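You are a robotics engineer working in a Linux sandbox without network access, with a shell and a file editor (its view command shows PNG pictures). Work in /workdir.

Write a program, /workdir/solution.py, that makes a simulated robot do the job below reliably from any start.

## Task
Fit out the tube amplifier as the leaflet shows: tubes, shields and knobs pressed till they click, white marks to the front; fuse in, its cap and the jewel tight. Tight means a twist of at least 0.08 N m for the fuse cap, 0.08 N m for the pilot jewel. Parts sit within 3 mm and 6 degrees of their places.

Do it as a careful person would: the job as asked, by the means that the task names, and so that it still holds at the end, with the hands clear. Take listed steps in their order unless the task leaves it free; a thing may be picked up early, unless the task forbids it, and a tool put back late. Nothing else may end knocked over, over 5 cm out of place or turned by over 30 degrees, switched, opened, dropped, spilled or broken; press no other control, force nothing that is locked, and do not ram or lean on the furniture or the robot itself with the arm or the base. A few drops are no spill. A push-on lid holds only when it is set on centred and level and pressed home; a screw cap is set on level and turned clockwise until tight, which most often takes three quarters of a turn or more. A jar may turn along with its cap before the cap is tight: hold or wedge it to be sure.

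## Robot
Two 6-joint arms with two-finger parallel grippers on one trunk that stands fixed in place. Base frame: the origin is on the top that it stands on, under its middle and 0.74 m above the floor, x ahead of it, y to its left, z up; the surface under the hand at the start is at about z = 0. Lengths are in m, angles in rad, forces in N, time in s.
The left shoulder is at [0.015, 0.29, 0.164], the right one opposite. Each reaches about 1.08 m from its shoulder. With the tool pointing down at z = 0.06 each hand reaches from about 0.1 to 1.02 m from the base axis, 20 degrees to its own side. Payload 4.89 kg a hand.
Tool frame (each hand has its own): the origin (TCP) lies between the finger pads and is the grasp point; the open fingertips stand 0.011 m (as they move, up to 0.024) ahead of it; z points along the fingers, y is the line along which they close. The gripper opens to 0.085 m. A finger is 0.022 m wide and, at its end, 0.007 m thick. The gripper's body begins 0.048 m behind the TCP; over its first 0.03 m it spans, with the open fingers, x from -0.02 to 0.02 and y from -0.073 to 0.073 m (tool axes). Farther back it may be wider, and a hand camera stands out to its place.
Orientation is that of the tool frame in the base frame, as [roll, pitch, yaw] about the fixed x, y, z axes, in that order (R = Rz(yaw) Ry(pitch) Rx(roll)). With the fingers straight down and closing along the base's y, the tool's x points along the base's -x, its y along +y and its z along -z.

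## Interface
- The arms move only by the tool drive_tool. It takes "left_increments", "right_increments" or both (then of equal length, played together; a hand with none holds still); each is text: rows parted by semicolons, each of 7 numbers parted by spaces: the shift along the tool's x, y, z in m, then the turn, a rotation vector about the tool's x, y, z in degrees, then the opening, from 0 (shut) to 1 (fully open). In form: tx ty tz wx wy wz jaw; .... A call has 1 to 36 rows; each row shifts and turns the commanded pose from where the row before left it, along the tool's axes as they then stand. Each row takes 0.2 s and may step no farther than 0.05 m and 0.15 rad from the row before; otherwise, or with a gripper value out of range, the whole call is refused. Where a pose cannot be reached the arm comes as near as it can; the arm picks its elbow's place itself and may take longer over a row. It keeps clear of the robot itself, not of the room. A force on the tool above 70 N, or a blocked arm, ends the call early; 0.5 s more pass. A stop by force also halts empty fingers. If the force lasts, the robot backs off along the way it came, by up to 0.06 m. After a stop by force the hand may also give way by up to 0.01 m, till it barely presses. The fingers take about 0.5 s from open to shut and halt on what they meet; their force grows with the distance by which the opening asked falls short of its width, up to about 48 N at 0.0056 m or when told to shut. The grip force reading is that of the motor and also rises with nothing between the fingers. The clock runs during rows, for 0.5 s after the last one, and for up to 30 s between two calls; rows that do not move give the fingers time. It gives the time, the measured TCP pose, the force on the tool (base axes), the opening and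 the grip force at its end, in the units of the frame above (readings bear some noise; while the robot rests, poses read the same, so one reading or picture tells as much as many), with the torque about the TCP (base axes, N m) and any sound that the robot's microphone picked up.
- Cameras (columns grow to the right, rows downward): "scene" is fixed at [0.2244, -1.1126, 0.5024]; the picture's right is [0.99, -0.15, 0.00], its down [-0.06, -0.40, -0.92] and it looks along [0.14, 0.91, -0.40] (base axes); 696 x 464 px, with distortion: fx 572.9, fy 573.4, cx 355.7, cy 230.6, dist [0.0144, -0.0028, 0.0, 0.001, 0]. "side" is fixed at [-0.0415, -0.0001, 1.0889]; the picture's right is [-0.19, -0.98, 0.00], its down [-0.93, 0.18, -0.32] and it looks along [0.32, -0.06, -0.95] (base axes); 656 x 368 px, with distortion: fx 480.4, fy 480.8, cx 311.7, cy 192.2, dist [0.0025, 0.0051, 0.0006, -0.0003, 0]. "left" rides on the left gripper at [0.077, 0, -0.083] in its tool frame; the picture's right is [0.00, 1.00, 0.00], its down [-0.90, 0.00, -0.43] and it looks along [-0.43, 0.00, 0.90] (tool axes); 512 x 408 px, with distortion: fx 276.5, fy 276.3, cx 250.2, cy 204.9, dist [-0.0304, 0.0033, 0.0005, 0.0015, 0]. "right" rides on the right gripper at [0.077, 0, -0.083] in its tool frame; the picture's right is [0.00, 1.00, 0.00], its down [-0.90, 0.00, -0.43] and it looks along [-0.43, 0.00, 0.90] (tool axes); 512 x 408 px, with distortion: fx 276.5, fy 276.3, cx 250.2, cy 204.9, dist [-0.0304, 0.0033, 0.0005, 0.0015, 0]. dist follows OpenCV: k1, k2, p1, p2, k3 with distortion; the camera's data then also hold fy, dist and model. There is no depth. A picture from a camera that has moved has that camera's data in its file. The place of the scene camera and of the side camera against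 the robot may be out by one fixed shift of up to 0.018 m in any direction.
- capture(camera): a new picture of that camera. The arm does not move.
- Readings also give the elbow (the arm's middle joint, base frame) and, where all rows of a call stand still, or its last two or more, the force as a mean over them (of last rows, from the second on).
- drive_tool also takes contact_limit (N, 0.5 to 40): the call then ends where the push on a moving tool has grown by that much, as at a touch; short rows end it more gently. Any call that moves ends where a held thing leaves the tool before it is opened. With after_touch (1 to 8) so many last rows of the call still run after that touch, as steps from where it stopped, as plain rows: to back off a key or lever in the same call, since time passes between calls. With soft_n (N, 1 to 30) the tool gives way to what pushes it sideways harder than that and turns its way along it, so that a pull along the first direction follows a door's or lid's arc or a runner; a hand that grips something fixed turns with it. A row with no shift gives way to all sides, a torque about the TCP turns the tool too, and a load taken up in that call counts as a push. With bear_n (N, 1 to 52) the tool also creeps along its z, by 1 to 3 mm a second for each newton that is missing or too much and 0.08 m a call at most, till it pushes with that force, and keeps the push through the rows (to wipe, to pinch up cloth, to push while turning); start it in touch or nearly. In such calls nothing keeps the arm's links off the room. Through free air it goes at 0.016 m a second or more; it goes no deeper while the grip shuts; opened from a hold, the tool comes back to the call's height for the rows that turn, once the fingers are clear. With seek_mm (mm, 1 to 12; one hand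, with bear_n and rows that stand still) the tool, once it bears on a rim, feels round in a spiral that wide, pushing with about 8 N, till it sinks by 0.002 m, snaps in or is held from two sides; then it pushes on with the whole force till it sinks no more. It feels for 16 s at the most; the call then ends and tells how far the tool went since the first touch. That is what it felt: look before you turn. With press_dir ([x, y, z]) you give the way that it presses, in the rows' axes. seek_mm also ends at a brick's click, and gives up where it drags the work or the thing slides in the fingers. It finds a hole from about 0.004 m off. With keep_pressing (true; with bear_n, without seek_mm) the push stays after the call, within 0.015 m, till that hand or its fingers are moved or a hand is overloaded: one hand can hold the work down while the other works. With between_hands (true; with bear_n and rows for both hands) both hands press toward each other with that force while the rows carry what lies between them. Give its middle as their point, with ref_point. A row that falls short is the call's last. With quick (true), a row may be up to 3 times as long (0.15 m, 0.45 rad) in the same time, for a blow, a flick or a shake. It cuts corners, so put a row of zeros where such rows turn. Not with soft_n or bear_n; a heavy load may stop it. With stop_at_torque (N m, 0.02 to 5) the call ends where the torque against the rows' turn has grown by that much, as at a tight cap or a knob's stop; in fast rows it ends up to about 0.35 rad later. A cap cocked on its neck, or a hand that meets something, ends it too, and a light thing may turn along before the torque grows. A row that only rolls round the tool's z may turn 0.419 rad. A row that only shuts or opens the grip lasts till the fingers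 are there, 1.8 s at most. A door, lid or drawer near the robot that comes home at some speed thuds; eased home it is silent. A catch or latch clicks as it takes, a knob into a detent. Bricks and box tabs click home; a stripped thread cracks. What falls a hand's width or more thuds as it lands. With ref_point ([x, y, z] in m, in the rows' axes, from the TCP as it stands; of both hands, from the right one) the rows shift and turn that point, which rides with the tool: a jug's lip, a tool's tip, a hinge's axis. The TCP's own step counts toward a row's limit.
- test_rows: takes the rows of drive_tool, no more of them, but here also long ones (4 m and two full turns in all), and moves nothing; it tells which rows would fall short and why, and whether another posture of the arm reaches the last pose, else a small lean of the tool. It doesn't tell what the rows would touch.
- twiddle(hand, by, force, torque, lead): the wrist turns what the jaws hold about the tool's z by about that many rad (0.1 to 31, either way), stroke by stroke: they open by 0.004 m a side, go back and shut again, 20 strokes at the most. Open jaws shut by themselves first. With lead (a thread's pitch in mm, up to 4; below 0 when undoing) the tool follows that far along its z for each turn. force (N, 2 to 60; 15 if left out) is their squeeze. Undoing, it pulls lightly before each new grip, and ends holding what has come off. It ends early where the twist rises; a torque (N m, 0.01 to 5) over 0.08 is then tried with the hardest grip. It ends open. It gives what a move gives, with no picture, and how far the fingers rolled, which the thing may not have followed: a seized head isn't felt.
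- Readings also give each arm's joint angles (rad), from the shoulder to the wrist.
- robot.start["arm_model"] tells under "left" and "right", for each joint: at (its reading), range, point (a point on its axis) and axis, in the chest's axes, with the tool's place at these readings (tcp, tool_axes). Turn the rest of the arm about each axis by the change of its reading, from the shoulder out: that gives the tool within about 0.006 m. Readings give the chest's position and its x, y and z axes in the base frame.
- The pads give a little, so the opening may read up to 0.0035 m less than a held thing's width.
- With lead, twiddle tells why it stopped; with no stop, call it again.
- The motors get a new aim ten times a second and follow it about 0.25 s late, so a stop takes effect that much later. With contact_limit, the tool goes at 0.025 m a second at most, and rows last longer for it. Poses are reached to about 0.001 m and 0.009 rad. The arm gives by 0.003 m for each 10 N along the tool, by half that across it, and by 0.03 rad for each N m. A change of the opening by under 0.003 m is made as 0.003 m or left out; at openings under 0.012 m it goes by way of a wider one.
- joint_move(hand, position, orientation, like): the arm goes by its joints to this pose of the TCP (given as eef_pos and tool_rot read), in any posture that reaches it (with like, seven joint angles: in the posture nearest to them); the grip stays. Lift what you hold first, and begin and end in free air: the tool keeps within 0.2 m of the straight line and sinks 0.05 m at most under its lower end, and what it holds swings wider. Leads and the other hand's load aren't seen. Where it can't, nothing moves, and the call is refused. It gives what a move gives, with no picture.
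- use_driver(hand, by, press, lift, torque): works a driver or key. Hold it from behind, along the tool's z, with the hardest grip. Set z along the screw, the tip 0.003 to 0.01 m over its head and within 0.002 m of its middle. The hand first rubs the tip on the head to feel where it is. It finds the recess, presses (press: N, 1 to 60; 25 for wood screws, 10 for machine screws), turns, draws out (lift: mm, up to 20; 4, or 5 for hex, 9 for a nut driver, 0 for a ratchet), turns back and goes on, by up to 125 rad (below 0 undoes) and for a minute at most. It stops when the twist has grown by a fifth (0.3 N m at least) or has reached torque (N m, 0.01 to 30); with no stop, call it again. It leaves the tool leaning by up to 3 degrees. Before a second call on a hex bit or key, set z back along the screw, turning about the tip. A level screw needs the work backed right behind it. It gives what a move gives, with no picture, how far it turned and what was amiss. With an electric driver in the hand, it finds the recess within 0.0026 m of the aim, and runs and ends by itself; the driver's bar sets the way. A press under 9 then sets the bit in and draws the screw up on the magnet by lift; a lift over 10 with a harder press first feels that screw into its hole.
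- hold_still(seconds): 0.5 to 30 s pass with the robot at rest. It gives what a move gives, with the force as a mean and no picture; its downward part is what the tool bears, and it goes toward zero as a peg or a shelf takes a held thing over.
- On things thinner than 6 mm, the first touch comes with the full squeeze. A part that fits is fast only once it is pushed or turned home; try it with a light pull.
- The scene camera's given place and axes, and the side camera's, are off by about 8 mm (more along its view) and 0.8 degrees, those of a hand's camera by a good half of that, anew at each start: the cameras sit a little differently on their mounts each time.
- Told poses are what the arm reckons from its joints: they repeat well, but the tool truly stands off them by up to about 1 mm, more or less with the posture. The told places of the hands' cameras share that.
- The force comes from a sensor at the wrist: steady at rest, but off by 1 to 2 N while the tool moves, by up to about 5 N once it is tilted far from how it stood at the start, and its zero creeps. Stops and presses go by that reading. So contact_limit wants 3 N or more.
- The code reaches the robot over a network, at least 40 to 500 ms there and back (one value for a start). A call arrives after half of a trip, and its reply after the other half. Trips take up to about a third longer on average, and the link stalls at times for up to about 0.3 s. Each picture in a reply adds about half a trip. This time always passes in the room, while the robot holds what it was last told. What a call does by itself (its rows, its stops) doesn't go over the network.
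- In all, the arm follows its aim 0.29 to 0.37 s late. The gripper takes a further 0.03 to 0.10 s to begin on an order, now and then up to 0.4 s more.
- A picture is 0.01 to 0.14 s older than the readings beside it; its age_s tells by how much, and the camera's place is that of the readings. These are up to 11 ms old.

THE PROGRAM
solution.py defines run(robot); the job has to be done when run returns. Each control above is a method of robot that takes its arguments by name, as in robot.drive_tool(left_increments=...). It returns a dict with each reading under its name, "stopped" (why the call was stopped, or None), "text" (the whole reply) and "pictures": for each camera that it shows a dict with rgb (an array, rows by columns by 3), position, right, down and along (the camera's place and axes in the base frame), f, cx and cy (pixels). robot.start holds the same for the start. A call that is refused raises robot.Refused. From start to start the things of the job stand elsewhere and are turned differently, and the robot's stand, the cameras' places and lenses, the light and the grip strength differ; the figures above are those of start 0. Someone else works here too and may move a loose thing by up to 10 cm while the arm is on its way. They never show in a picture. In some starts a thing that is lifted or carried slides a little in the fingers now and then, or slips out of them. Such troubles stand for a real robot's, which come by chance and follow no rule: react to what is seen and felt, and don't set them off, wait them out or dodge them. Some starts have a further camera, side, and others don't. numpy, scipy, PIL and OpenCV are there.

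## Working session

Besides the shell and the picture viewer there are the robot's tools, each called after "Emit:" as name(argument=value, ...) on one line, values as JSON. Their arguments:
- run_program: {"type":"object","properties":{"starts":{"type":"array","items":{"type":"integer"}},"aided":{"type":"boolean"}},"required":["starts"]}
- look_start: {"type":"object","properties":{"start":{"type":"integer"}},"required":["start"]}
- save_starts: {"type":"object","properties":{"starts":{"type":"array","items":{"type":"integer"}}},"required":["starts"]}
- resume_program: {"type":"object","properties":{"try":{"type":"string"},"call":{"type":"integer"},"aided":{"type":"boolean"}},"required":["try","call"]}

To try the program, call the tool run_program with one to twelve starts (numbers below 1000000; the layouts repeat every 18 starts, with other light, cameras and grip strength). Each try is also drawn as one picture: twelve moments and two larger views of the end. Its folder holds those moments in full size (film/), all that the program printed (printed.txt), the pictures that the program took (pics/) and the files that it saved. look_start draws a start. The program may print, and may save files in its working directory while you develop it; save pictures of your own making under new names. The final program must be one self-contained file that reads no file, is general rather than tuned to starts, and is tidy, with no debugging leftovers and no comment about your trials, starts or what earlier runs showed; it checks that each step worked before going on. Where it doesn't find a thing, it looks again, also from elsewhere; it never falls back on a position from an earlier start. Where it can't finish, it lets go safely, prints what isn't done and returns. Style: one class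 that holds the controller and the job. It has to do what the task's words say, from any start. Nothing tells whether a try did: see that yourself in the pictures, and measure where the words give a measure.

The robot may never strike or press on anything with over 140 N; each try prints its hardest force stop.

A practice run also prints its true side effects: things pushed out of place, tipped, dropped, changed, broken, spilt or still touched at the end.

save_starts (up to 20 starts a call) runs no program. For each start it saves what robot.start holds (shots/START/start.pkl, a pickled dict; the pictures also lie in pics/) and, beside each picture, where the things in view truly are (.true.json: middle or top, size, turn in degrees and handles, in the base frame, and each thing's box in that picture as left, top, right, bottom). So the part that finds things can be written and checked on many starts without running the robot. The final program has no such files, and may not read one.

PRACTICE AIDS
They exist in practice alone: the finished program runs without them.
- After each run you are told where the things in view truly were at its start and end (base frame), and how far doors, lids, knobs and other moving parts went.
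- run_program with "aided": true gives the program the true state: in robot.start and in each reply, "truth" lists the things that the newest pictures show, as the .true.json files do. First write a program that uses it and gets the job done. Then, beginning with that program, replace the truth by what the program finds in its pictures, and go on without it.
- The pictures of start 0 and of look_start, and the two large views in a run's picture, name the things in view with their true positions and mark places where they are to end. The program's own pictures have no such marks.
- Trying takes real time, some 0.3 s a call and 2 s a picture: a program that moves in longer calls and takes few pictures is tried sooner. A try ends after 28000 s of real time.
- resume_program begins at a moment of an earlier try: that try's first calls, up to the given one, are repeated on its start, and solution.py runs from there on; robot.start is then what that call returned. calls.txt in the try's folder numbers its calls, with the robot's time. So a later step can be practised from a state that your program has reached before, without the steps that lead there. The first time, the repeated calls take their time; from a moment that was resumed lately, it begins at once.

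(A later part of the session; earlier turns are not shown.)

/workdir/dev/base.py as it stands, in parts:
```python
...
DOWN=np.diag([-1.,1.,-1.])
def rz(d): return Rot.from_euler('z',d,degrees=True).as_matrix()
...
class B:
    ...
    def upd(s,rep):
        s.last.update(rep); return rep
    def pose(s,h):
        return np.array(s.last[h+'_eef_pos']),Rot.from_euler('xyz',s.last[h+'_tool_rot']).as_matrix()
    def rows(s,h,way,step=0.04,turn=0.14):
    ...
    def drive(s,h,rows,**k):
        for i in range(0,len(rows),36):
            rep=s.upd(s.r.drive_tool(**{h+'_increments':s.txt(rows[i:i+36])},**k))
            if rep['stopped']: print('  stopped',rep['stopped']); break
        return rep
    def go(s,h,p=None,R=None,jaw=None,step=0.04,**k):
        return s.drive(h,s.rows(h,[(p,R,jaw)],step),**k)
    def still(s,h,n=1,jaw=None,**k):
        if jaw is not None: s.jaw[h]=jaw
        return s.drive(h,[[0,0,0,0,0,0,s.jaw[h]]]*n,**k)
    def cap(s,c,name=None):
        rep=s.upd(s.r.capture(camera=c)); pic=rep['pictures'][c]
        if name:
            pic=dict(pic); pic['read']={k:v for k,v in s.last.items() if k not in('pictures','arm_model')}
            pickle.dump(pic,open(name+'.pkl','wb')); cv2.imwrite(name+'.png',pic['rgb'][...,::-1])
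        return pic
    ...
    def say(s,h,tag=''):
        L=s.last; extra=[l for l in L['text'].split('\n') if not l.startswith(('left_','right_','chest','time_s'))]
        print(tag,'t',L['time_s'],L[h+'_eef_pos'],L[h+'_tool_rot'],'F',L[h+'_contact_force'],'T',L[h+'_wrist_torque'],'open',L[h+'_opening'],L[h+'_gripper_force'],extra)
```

View /workdir/pics/m.png

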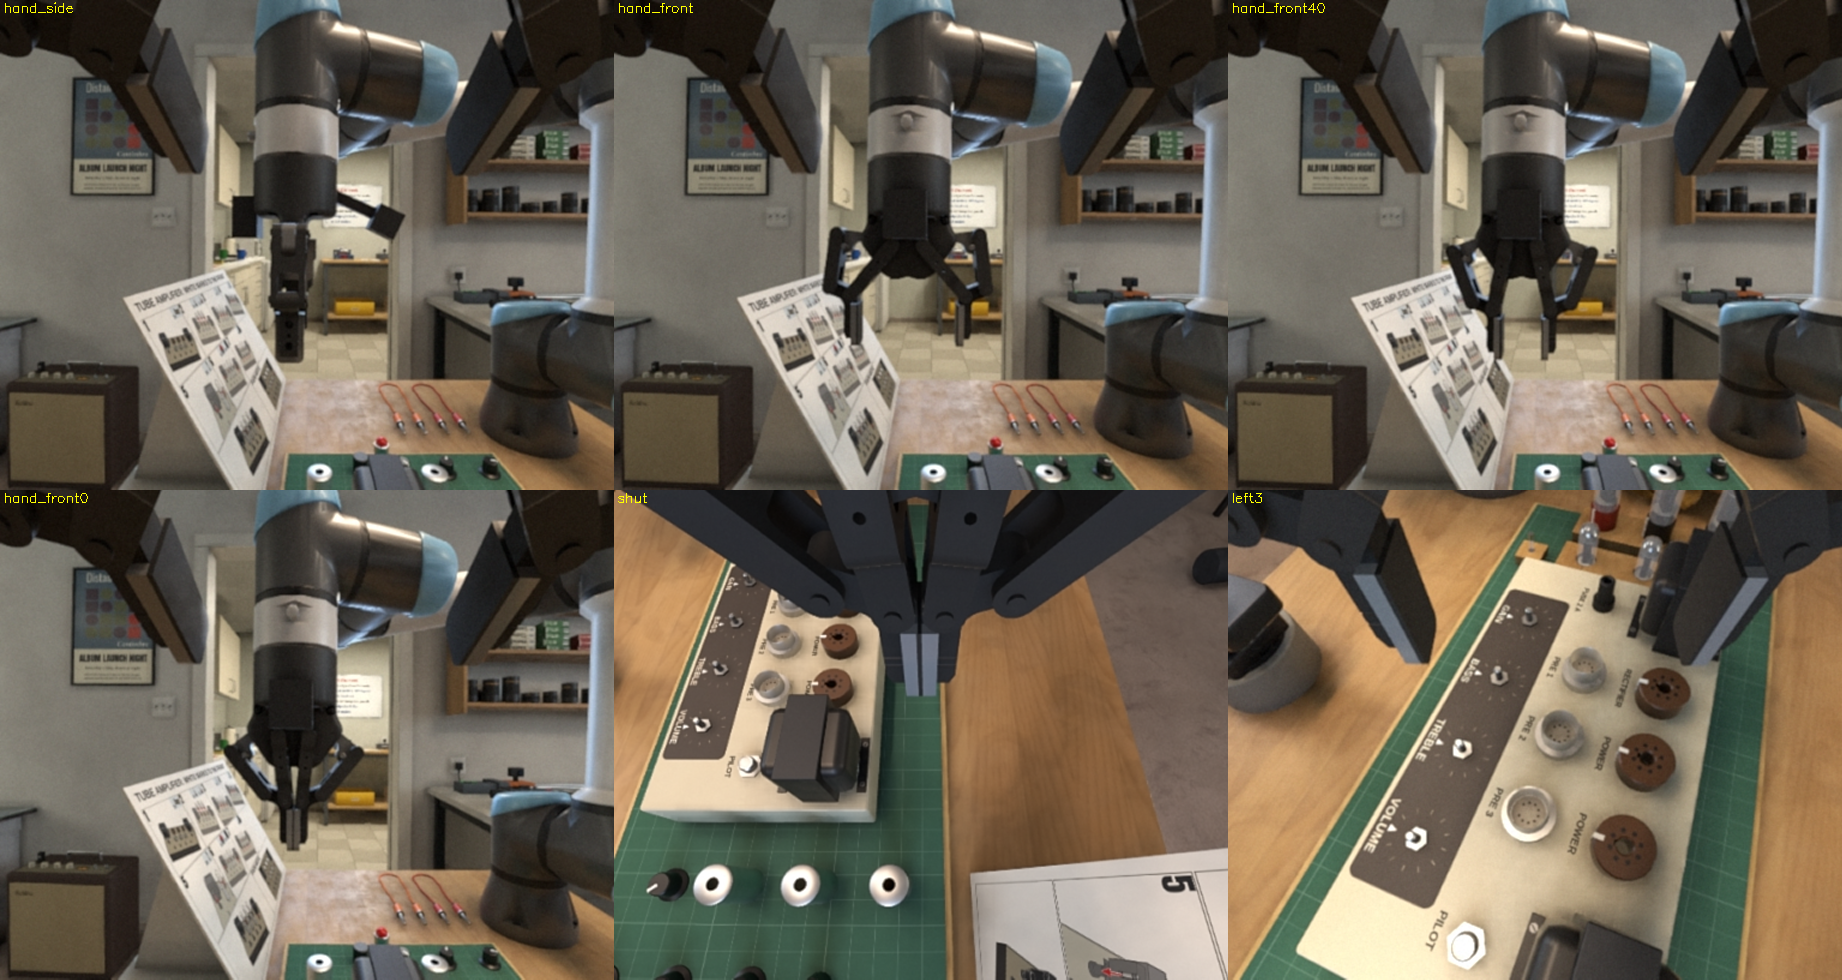

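```bash
cd /workdir && cat > dev/vis.py <<'E'
import numpy as np, cv2, pickle
from scipy.spatial.transform import Rotation as Rot
from scipy.optimize import least_squares
class V:
    def __init__(s,pic,d=np.zeros(6)):
        if isinstance(pic,str): pic=pickle.load(open(pic,'rb'))
        s.pic=pic; s.rgb=pic['rgb']; s.p0=np.array(pic['position'],float)
        s.R0=Rot.from_matrix(np.array([pic['right'],pic['down'],pic['along']]).T).as_matrix(); s.set(d)
    def set(s,d):
        s.p=s.p0+s.R0@d[:3]; s.R=s.R0@Rot.from_rotvec(d[3:6]).as_matrix(); s.fs=1+(d[6] if len(d)>6 else 0); return s
    def proj(s,P):
        c=(np.asarray(P)-s.p)@s.R; z=np.maximum(c[...,2],1e-3); x=c[...,0]/z; y=c[...,1]/z
        k1,k2,p1,p2,k3=s.pic['dist']; r=np.minimum(x*x+y*y,3); g=1+k1*r+k2*r*r
        return np.stack([s.fs*s.pic['f']*(x*g+2*p1*x*y+p2*(r+2*x*x))+s.pic['cx'],s.fs*s.pic['fy']*(y*g+p1*(r+2*y*y)+2*p2*x*y)+s.pic['cy']],-1)
    def ray(s,uv):
        K=np.array([[s.fs*s.pic['f'],0,s.pic['cx']],[0,s.fs*s.pic['fy'],s.pic['cy']],[0,0,1]])
        n=cv2.undistortPoints(np.array(uv,float).reshape(-1,1,2),K,np.array(s.pic['dist'],float)).reshape(-1,2)
        d=np.c_[n,np.ones(len(n))]@s.R.T; return d/np.linalg.norm(d,axis=1)[:,None]
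    def onz(s,uv,z):
        d=s.ray(uv); return s.p+d*((z-s.p[2])/d[:,2])[:,None]
    def grid(s,c,hx,hy,res,z):
        xs=c[0]+hx-np.arange(round(2*hx/res)+1)*res; ys=c[1]+hy-np.arange(round(2*hy/res)+1)*res
        X,Y=np.meshgrid(xs,ys,indexing='ij'); return np.stack([X,Y,X*0+z],-1)
    def top(s,c,hx,hy,res,z):
        uv=s.proj(s.grid(c,hx,hy,res,z)).astype(np.float32)
        return cv2.remap(s.rgb,uv[...,0],uv[...,1],cv2.INTER_CUBIC)
E
cat > dev/ba.py <<'E'
from vis import *
import sys
run=sys.argv[1]; A=np.array([float(sys.argv[2]),float(sys.argv[3])])
out={}
for h in('left','right'):
    vs=[V(f'{run}/{h}{k}.pkl') for k in range(12)]
    d=np.zeros(6); z=0.062; res=0.0005
    for it,srch in enumerate((30,8,4)):
        tops=[cv2.GaussianBlur(cv2.cvtColor(v.set(d).top(A,0.13,0.2,res,z),cv2.COLOR_RGB2GRAY).astype(np.float32),(0,0),1.0) for v in vs]
        G=vs[0].grid(A,0.13,0.2,res,z)
        if it==2: cv2.imwrite(f'/workdir/pics/top_{h}.png',vs[1].top(A,0.11,0.19,0.00025,z)[...,::-1])
        pts=[(-0.086,y) for y in(-0.096,-0.032,0.032,0.096)]+[(-0.028,y) for y in(-0.135,-0.058,0,0.058,0.135)]+[(-0.088,0.125),(-0.088,-0.125),(-0.09,0.167),(-0.09,-0.167),(-0.04,0.124),(-0.04,-0.124)]
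        obs=[];r=18
        for j,(x,y) in enumerate(pts):
            i0,j0=round((0.13-x)/res),round((0.2-y)/res)
            T=tops[1][i0-r:i0+r+1,j0-r-6:j0+r+7]
            for k,t in enumerate(tops):
                W=t[i0-r-srch:i0+r+srch+1,j0-r-6-srch:j0+r+7+srch]
                m=cv2.matchTemplate(W,T,cv2.TM_CCOEFF_NORMED); a,b=np.unravel_index(m.argmax(),m.shape)
                if m.max()<0.85 or min(a,b)==0 or max(a,b)==2*srch: continue
                da=0.5*(m[a-1,b]-m[a+1,b])/(m[a-1,b]-2*m[a,b]+m[a+1,b]); db=0.5*(m[a,b-1]-m[a,b+1])/(m[a,b-1]-2*m[a,b]+m[a,b+1])
                P=G[i0,j0]-[(a+da-srch)*res,(b+db-srch)*res,0]
                obs.append((j,k,*vs[k].proj(P)))
        obs=np.array(obs); J=obs[:,0].astype(int);K=obs[:,1].astype(int)
        def f(x,use,nf=6):
            P=np.c_[x[8:].reshape(-1,2),np.full(len(pts),x[7])]
            return np.concatenate([(vs[k].set(x[:nf]).proj(P[J[K==k]])-obs[K==k,2:]).ravel() for k in use])
        x0=np.r_[d,0,z,(np.array(pts)+A).ravel()]
        s=least_squares(f,x0,args=(range(12),),loss='soft_l1',f_scale=0.5,x_scale=0.001); d=s.x[:6]; z=s.x[7]
        print(h,it,len(obs),'rms',np.sqrt(np.mean(s.fun**2)).round(3),(d[:3]*1000).round(2),np.degrees(d[3:]).round(3),'z',round(z*1000,2))
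    print(' per view',[f(s.x,[k]).reshape(-1,2).mean(0).round(2).tolist() for k in range(12)])
    for use,nf in((range(12),7),([1,3,6,0],6),([1,3,6,11,8],6),([1,2,7,0,8],6),([1,4,5,8],6)):
        s=least_squares(f,x0,args=(use,nf),loss='soft_l1',f_scale=0.5,x_scale=0.001)
        print('  ',list(use),np.sqrt(np.mean(s.fun**2)).round(3),(s.x[:3]*1000).round(2),np.degrees(s.x[3:6]).round(3),s.x[6].round(4),'z',round(s.x[7]*1000,2))
    out[h]=d
pickle.dump(out,open(f'{run}/mount.pkl','wb'))
E
cd dev && python3 ba.py ../runs/004_start7 0.31 0.0
```

```text
left 0 154 rms 2.853 [ 4.31 -1.72  2.57] [ 0.156  0.229 -0.437] z 65.93
left 1 149 rms 0.419 [ 4.09 -1.48  2.5 ] [ 0.209  0.279 -0.411] z 66.03
left 2 148 rms 0.384 [ 4.08 -1.48  2.5 ] [ 0.209  0.282 -0.422] z 66.05
 per view [[-0.01, 0.03], [0.23, -0.03], [0.12, -0.21], [0.22, 0.33], [-0.25, 0.13], [-0.13, -0.21], [-0.08, 0.02], [0.17, -0.06], [0.32, -0.08], [-0.21, 0.05], [-0.03, -0.06], [-0.56, 0.07]]
   [0, 1, 2, 3, 4, 5, 6, 7, 8, 9, 10, 11] 0.361 [ 4.04 -1.4   3.75] [ 0.22   0.294 -0.426] -0.0087 z 66.3
   [1, 3, 6, 0] 0.231 [ 4.52 -1.8   4.87] [ 0.094  0.191 -0.236] -0.0118 z 66.17
   [1, 3, 6, 11, 8] 0.399 [ 4.83 -1.49  0.87] [0.164 0.109 0.098] -18.0344 z 66.28
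   [1, 2, 7, 0, 8] 0.177 [ 4.37 -2.34  5.66] [ 0.051  0.244 -0.153] -0.6813 z 65.77
   [1, 4, 5, 8] 0.273 [5.07 0.32 8.56] [ 0.609 -0.008  0.02 ] -12.7299 z 66.77
right 0 155 rms 3.027 [-1.81  0.13 -4.84] [-0.153 -0.19   0.001] z 65.49
right 1 150 rms 0.363 [-1.73  0.22 -5.  ] [-0.139 -0.203  0.001] z 65.59
right 2 148 rms 0.231 [-1.73  0.19 -4.99] [-0.144 -0.206 -0.011] z 65.6
 per view [[0.06, 0.17], [0.09, 0.27], [0.06, -0.15], [0.19, -0.06], [-0.06, 0.05], [-0.07, 0.02], [-0.15, -0.1], [-0.06, 0.02], [-0.02, 0.02], [0.07, 0.01], [0.09, -0.06], [-0.14, -0.18]]
   [0, 1, 2, 3, 4, 5, 6, 7, 8, 9, 10, 11] 0.231 [-1.72  0.2  -4.89] [-0.143 -0.206 -0.011] -0.0007 z 65.62
   [1, 3, 6, 0] 0.184 [-1.75  1.3  -6.69] [ 0.019 -0.201  0.064] 11.6687 z 66.42
   [1, 3, 6, 11, 8] 0.238 [-1.78  0.41 -4.44] [-0.062 -0.202  0.112] -32.8845 z 65.31
   [1, 2, 7, 0, 8] 0.134 [-1.88  0.4  -5.07] [-0.124 -0.154  0.071] -1.0608 z 65.86
   [1, 4, 5, 8] 0.179 [-1.89  1.18 -3.11] [ 0.051 -0.173  0.109] -15.9118 z 65.96
```

View /workdir/pics/top_left.png

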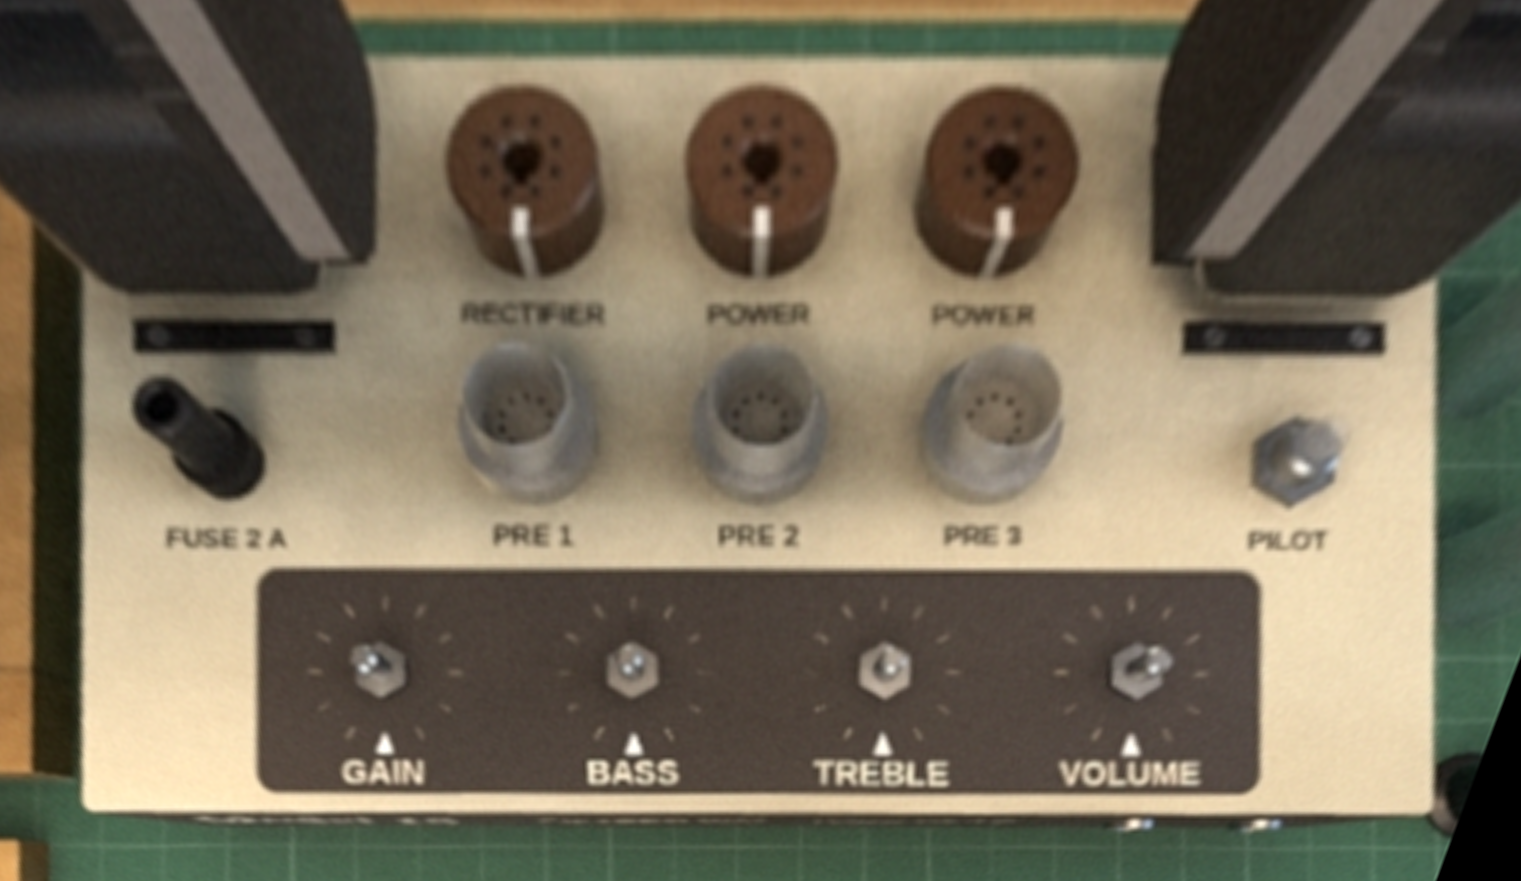

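```bash
cd /workdir/dev && cat > sweep.py <<'E'
from vis import *
run='../runs/004_start7'; A=np.array([0.31,0.]); M=pickle.load(open(run+'/mount.pkl','rb'))
vs=[V(f'{run}/right{k}.pkl',M['right']) for k in range(12)]
tiles=[]
for name,c,r0,r1,zr in(('oct',(0.06,0),0,0.012,(70,95)),('novfloor',(0,0),0,0.008,(66,85)),('novrim',(0,0),0.011,0.015,(78,100)),('fuse',(-0.005,0.133),0,0.007,(80,115)),('pilot',(-0.005,-0.133),0,0.007,(72,100)),('shaft',(-0.058,0.031),0,0.004,(72,95))):
    sc=[]
    zs=np.arange(*zr,0.5)/1000
    for z in zs:
        T=np.array([v.top(A+c,0.02,0.02,0.0004,z).mean(2) for v in vs]); G=vs[0].grid([0,0],0.02,0.02,0.0004,0); rr=np.hypot(G[...,0],G[...,1]); m=(rr>=r0)&(rr<r1)
        X=T[:,m]; X-=X.mean(1,keepdims=True); X/=np.linalg.norm(X,axis=1,keepdims=True)+1e-6; sc.append(np.linalg.norm(X.mean(0)))
    z=zs[np.argmax(sc)]; print(name,z,max(sc))
    im=np.median([v.top(A+c,0.02,0.02,0.0001,z) for v in vs],0).astype(np.uint8)
    if name=='fuse': im=np.clip(im*3.,0,255).astype(np.uint8)
    for k in range(0,401,50): cv2.line(im,(k,195),(k,205),(255,0,0),1); cv2.line(im,(195,k),(205,k),(255,0,0),1)
    tiles.append(im)
im=np.vstack([np.hstack(tiles[:3]),np.hstack(tiles[3:])])
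# elevations from the oblique view
v=vs[8]; el=[]
for c in((0.06,0),(0,0),(-0.005,0.133),(-0.005,-0.133),(-0.058,0.031)):
    d=A+c-v.p[:2]; d/=np.linalg.norm(d); n=np.array([d[1],-d[0]])
    S,Z=np.meshgrid(np.arange(-120,120)/6000,0.116-np.arange(360)/6000)
    uv=v.proj(np.stack([A[0]+c[0]+S*n[0],A[1]+c[1]+S*n[1],Z],-1)).astype(np.float32); e=cv2.remap(v.rgb,uv[...,0],uv[...,1],cv2.INTER_CUBIC)
    for k in range(0,360,30): cv2.line(e,(116,k),(124,k),(255,0,0),1); cv2.putText(e,str(116-k//6),(0,k+4),0,0.35,(255,0,0))
    el.append(e)
el=np.hstack(el)
cv2.imwrite('../pics/m.png',np.vstack([im[:,:1200],el])[...,::-1])
E
python3 sweep.py
```

```text
oct 0.0795 0.7420897925777059
novfloor 0.074 0.761655797856241
novrim 0.085 0.6609125891561084
fuse 0.091 0.8567070755358804
pilot 0.073 0.7177543186252084
shaft 0.08 0.7022177195761722
```

View /workdir/pics/m.png

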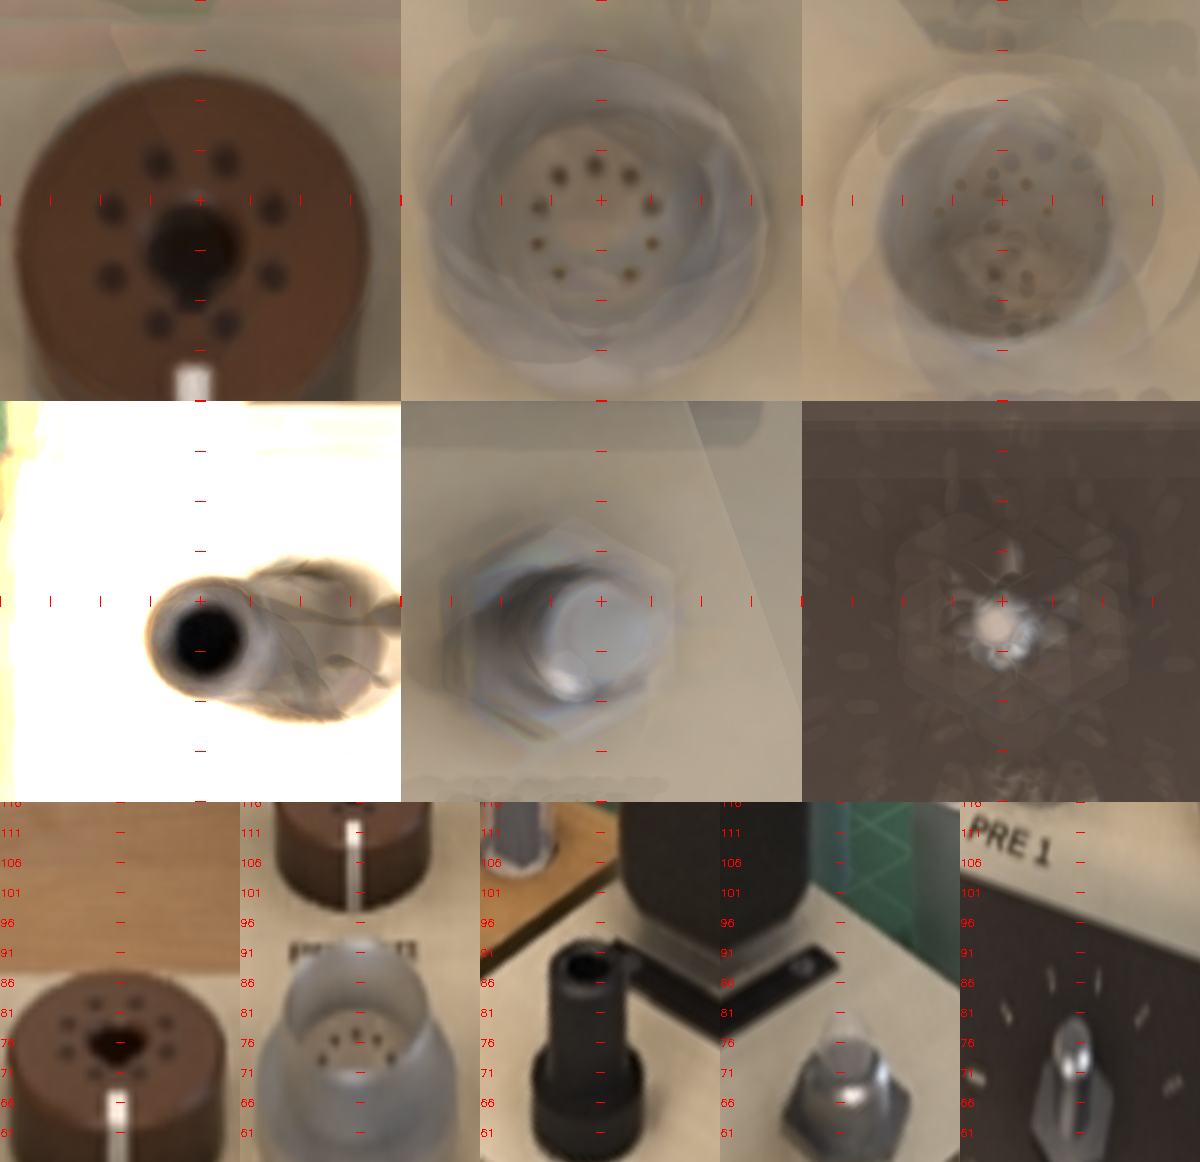

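```bash
cd /workdir
cat >> dev/base.py <<'E'
import builtins
def print(*a):
    with open('log.txt','a') as f: builtins.print(*a,file=f)
def truth(b,name,near=None,cam='side'):
    if cam: b.cap(cam)
    ts=[t for t in b.last['truth'] if t['name']==name]
    if near is not None: ts.sort(key=lambda t:np.linalg.norm(np.array(t['centre'][:2])-near[:2]))
    return ts
def err(b,h,p,R):
    q,Q=b.pose(h); return ((q-p)*1000).round(1).tolist(),np.degrees(Rot.from_matrix(Q@R.T).as_rotvec()).round(2).tolist()
E
cat > dev/e3.py <<'E'
def run(robot):
    b=B(robot); T0=robot.start['truth']
    o=np.array([t for t in T0 if t['name']=='rectifier tube'][0]['centre'])*[1,1,0]
    A=o+[0.05,-0.305,0]
    for h,sg in(('left',1),('right',-1)):
        p,R=b.pose(h); b.drive(h,b.rows(h,[([p[0],p[1],0.38],DOWN,1),([0.40,sg*0.55,0.38],DOWN,1)]))
    def pick(h,name,near,zg,w,keyed,yaw=0):
        b.go(h,[near[0]+0.02,near[1],0.22],DOWN,(w+0.02)/0.085)
        ts=truth(b,name,near,h); t=ts[0] if ts else dict(centre=near); print(t)
        c=np.array(t['centre']); R=rz(t['yaw']+90 if keyed else yaw)@DOWN
        b.go(h,[c[0],c[1],zg+0.05],R); b.cap(h,f'pre{b.n}')
        g=np.array([c[0],c[1],zg])
        b.go(h,g,R,step=0.015); print(' err',err(b,h,g,R))
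        for i in range(2): b.go(h,g,R); print(' err',err(b,h,g,R))
        b.still(h,1,0.0); b.say(h,'grip')
        b.go(h,[c[0],c[1],zg+0.03],R,step=0.01); b.say(h,'lift')
        b.go(h,[c[0],c[1],zg+0.17],R); b.cap(h,f'held{b.n}')
    def place(h,name,s,z,w,mode,F=20):
        b.go(h,[s[0],s[1],b.pose(h)[0][2]],DOWN)
        g=np.array([s[0],s[1],z]); b.go(h,g,DOWN,step=0.02); print(' err',err(b,h,g,DOWN))
        b.go(h,g,DOWN); print(' err',err(b,h,g,DOWN)); b.cap(h,f'hover{b.n}')
        b.go(h,g-[0,0,0.07],DOWN,step=0.003,contact_limit=4); b.say(h,'touch')
        if mode=='press':
            for f in (F,F+15):
                b.still(h,8,bear_n=f); b.say(h,f'bear{f}')
                if 'click' in b.last['text']: break
        if mode=='screw':
            b.upd(robot.twiddle(hand=h,by=12,force=15,torque=0.12,lead=1.0)); b.say(h,'twiddle')
        b.still(h,1,(w+0.008)/0.085); b.say(h,'open')
        b.go(h,[s[0],s[1],0.22],DOWN); b.cap(h,f'done{b.n}'); print(truth(b,name,s,None)[:1]); b.n+=1
    h='left'
    pick(h,'rectifier tube',o,0.075,0.033,True); place(h,'rectifier tube',A+[0.056,0.058,0],0.075+0.07,0.033,'press')
    pick(h,'power tube',o+[0.065,0,0],0.09,0.033,True); place(h,'power tube',A+[0.056,0,0],0.09+0.07,0.033,'press',10)
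    pick(h,'preamp tube',o+[0,-0.07,0],0.062,0.021,False); place(h,'preamp tube',A+[-0.002,0.058,0],0.05+0.09,0.021,'press',10)
    pick(h,'glass fuse',o+[-0.065,-0.07,0],0.044-0.007+0.024,0.006,False); place(h,'glass fuse',A+[-0.008,0.132,0],0.049+0.095,0.008,'drop')
    b.go(h,[0.40,0.55,0.38],DOWN)
    h='right'
    pick(h,'tube shield',o+[0.033,-0.53,0],0.068,0.03,False,90); place(h,'tube shield',A+[-0.002,0.058,0],0.056+0.135,0.03,'press',10)
    pick(h,'fuse cap',o+[0.107,-0.605,0],0.044,0.021,False); place(h,'fuse cap',A+[-0.008,0.132,0],0.032+0.11,0.021,'screw')
    pick(h,'pilot jewel',o+[0.069,-0.653,0],0.039,0.021,False); place(h,'pilot jewel',A+[-0.008,-0.132,0],0.027+0.09,0.021,'screw')
    pick(h,'amplifier knob',o+[0.05,-0.605,0],0.041,0.02,True); place(h,'amplifier knob',A+[-0.06,0.031,0],0.029+0.085,0.02,'press',10)
E
cat dev/base.py dev/e3.py > solution.py
```

```text
(no output)
```

Emit:
run_program(starts=[7], aided=true)

```text
start 7: the program ran to its end; ended at 391 s after 167 calls; force stops 0; side effects: none; picture: runs/005_start7/film.png
truly, at the start (base frame, m): rectifier tube middle [0.26, 0.305, 0.052], turned -40.0 degrees; power tube middle [0.39, 0.305, 0.06], turned -150.0 degrees; power tube middle [0.325, 0.305, 0.06], turned -65.0 degrees; preamp tube middle [0.39, 0.235, 0.04], turned -90.0 degrees; tube shield middle [0.425, -0.225, 0.04], turned -90.0 degrees; preamp tube middle [0.325, 0.235, 0.04], turned -90.0 degrees; tube shield middle [0.359, -0.225, 0.04], turned -90.0 degrees; preamp tube middle [0.26, 0.235, 0.04], turned -90.0 degrees; tube shield middle [0.293, -0.225, 0.04], turned -90.0 degrees; fuse cap middle [0.367, -0.3, 0.025], turned -90.0 degrees; pilot jewel middle [0.329, -0.348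, 0.023], turned -111.0 degrees; amplifier knob middle [0.225, -0.225, 0.022], turned -55.0 degrees; amplifier knob middle [0.31, -0.3, 0.022], turned -140.0 degrees; amplifier knob middle [0.249, -0.3, 0.022], turned -20.0 degrees; amplifier knob middle [0.188, -0.3, 0.022], turned -110.0 degrees; amplifier leaflet middle [0.592, -0.424, 0.133], turned -89.0 degrees
truly, at the end (base frame, m): glass fuse middle [0.306, 0.142, 0.09], turned -87.0 degrees; rectifier tube middle [0.374, 0.07, 0.105], turned -87.0 degrees; power tube middle [0.388, 0.313, 0.06], turned -148.0 degrees; power tube middle [0.378, 0.014, 0.113], turned -87.0 degrees; preamp tube middle [0.39, 0.243, 0.04], turned -88.0 degrees; tube shield middle [0.43, -0.22, 0.04], turned -88.0 degrees; preamp tube middle [0.325, 0.241, 0.04], turned -88.0 degrees; tube shield middle [0.366, -0.221, 0.04], turned -90.0 degrees; preamp tube middle [0.316, 0.067, 0.096], turned -86.0 degrees; tube shield middle [0.317, 0.067, 0.102], turned -177.0 degrees; fuse cap middle [0.306, 0.142, 0.099], turned -56.0 degrees; pilot jewel middle [0.322, -0.121, 0.083], turned -4.0 degrees; amplifier knob middle [0.235, -0.222, 0.022], turned -54.0 degrees; amplifier knob middle [0.247, 0.028, 0.081], turned -88.0 degrees; amplifier knob middle [0.261, -0.297, 0.022], turned -18.0 degrees; amplifier knob middle [0.2, -0.298, 0.022], turned -109.0 degrees
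```

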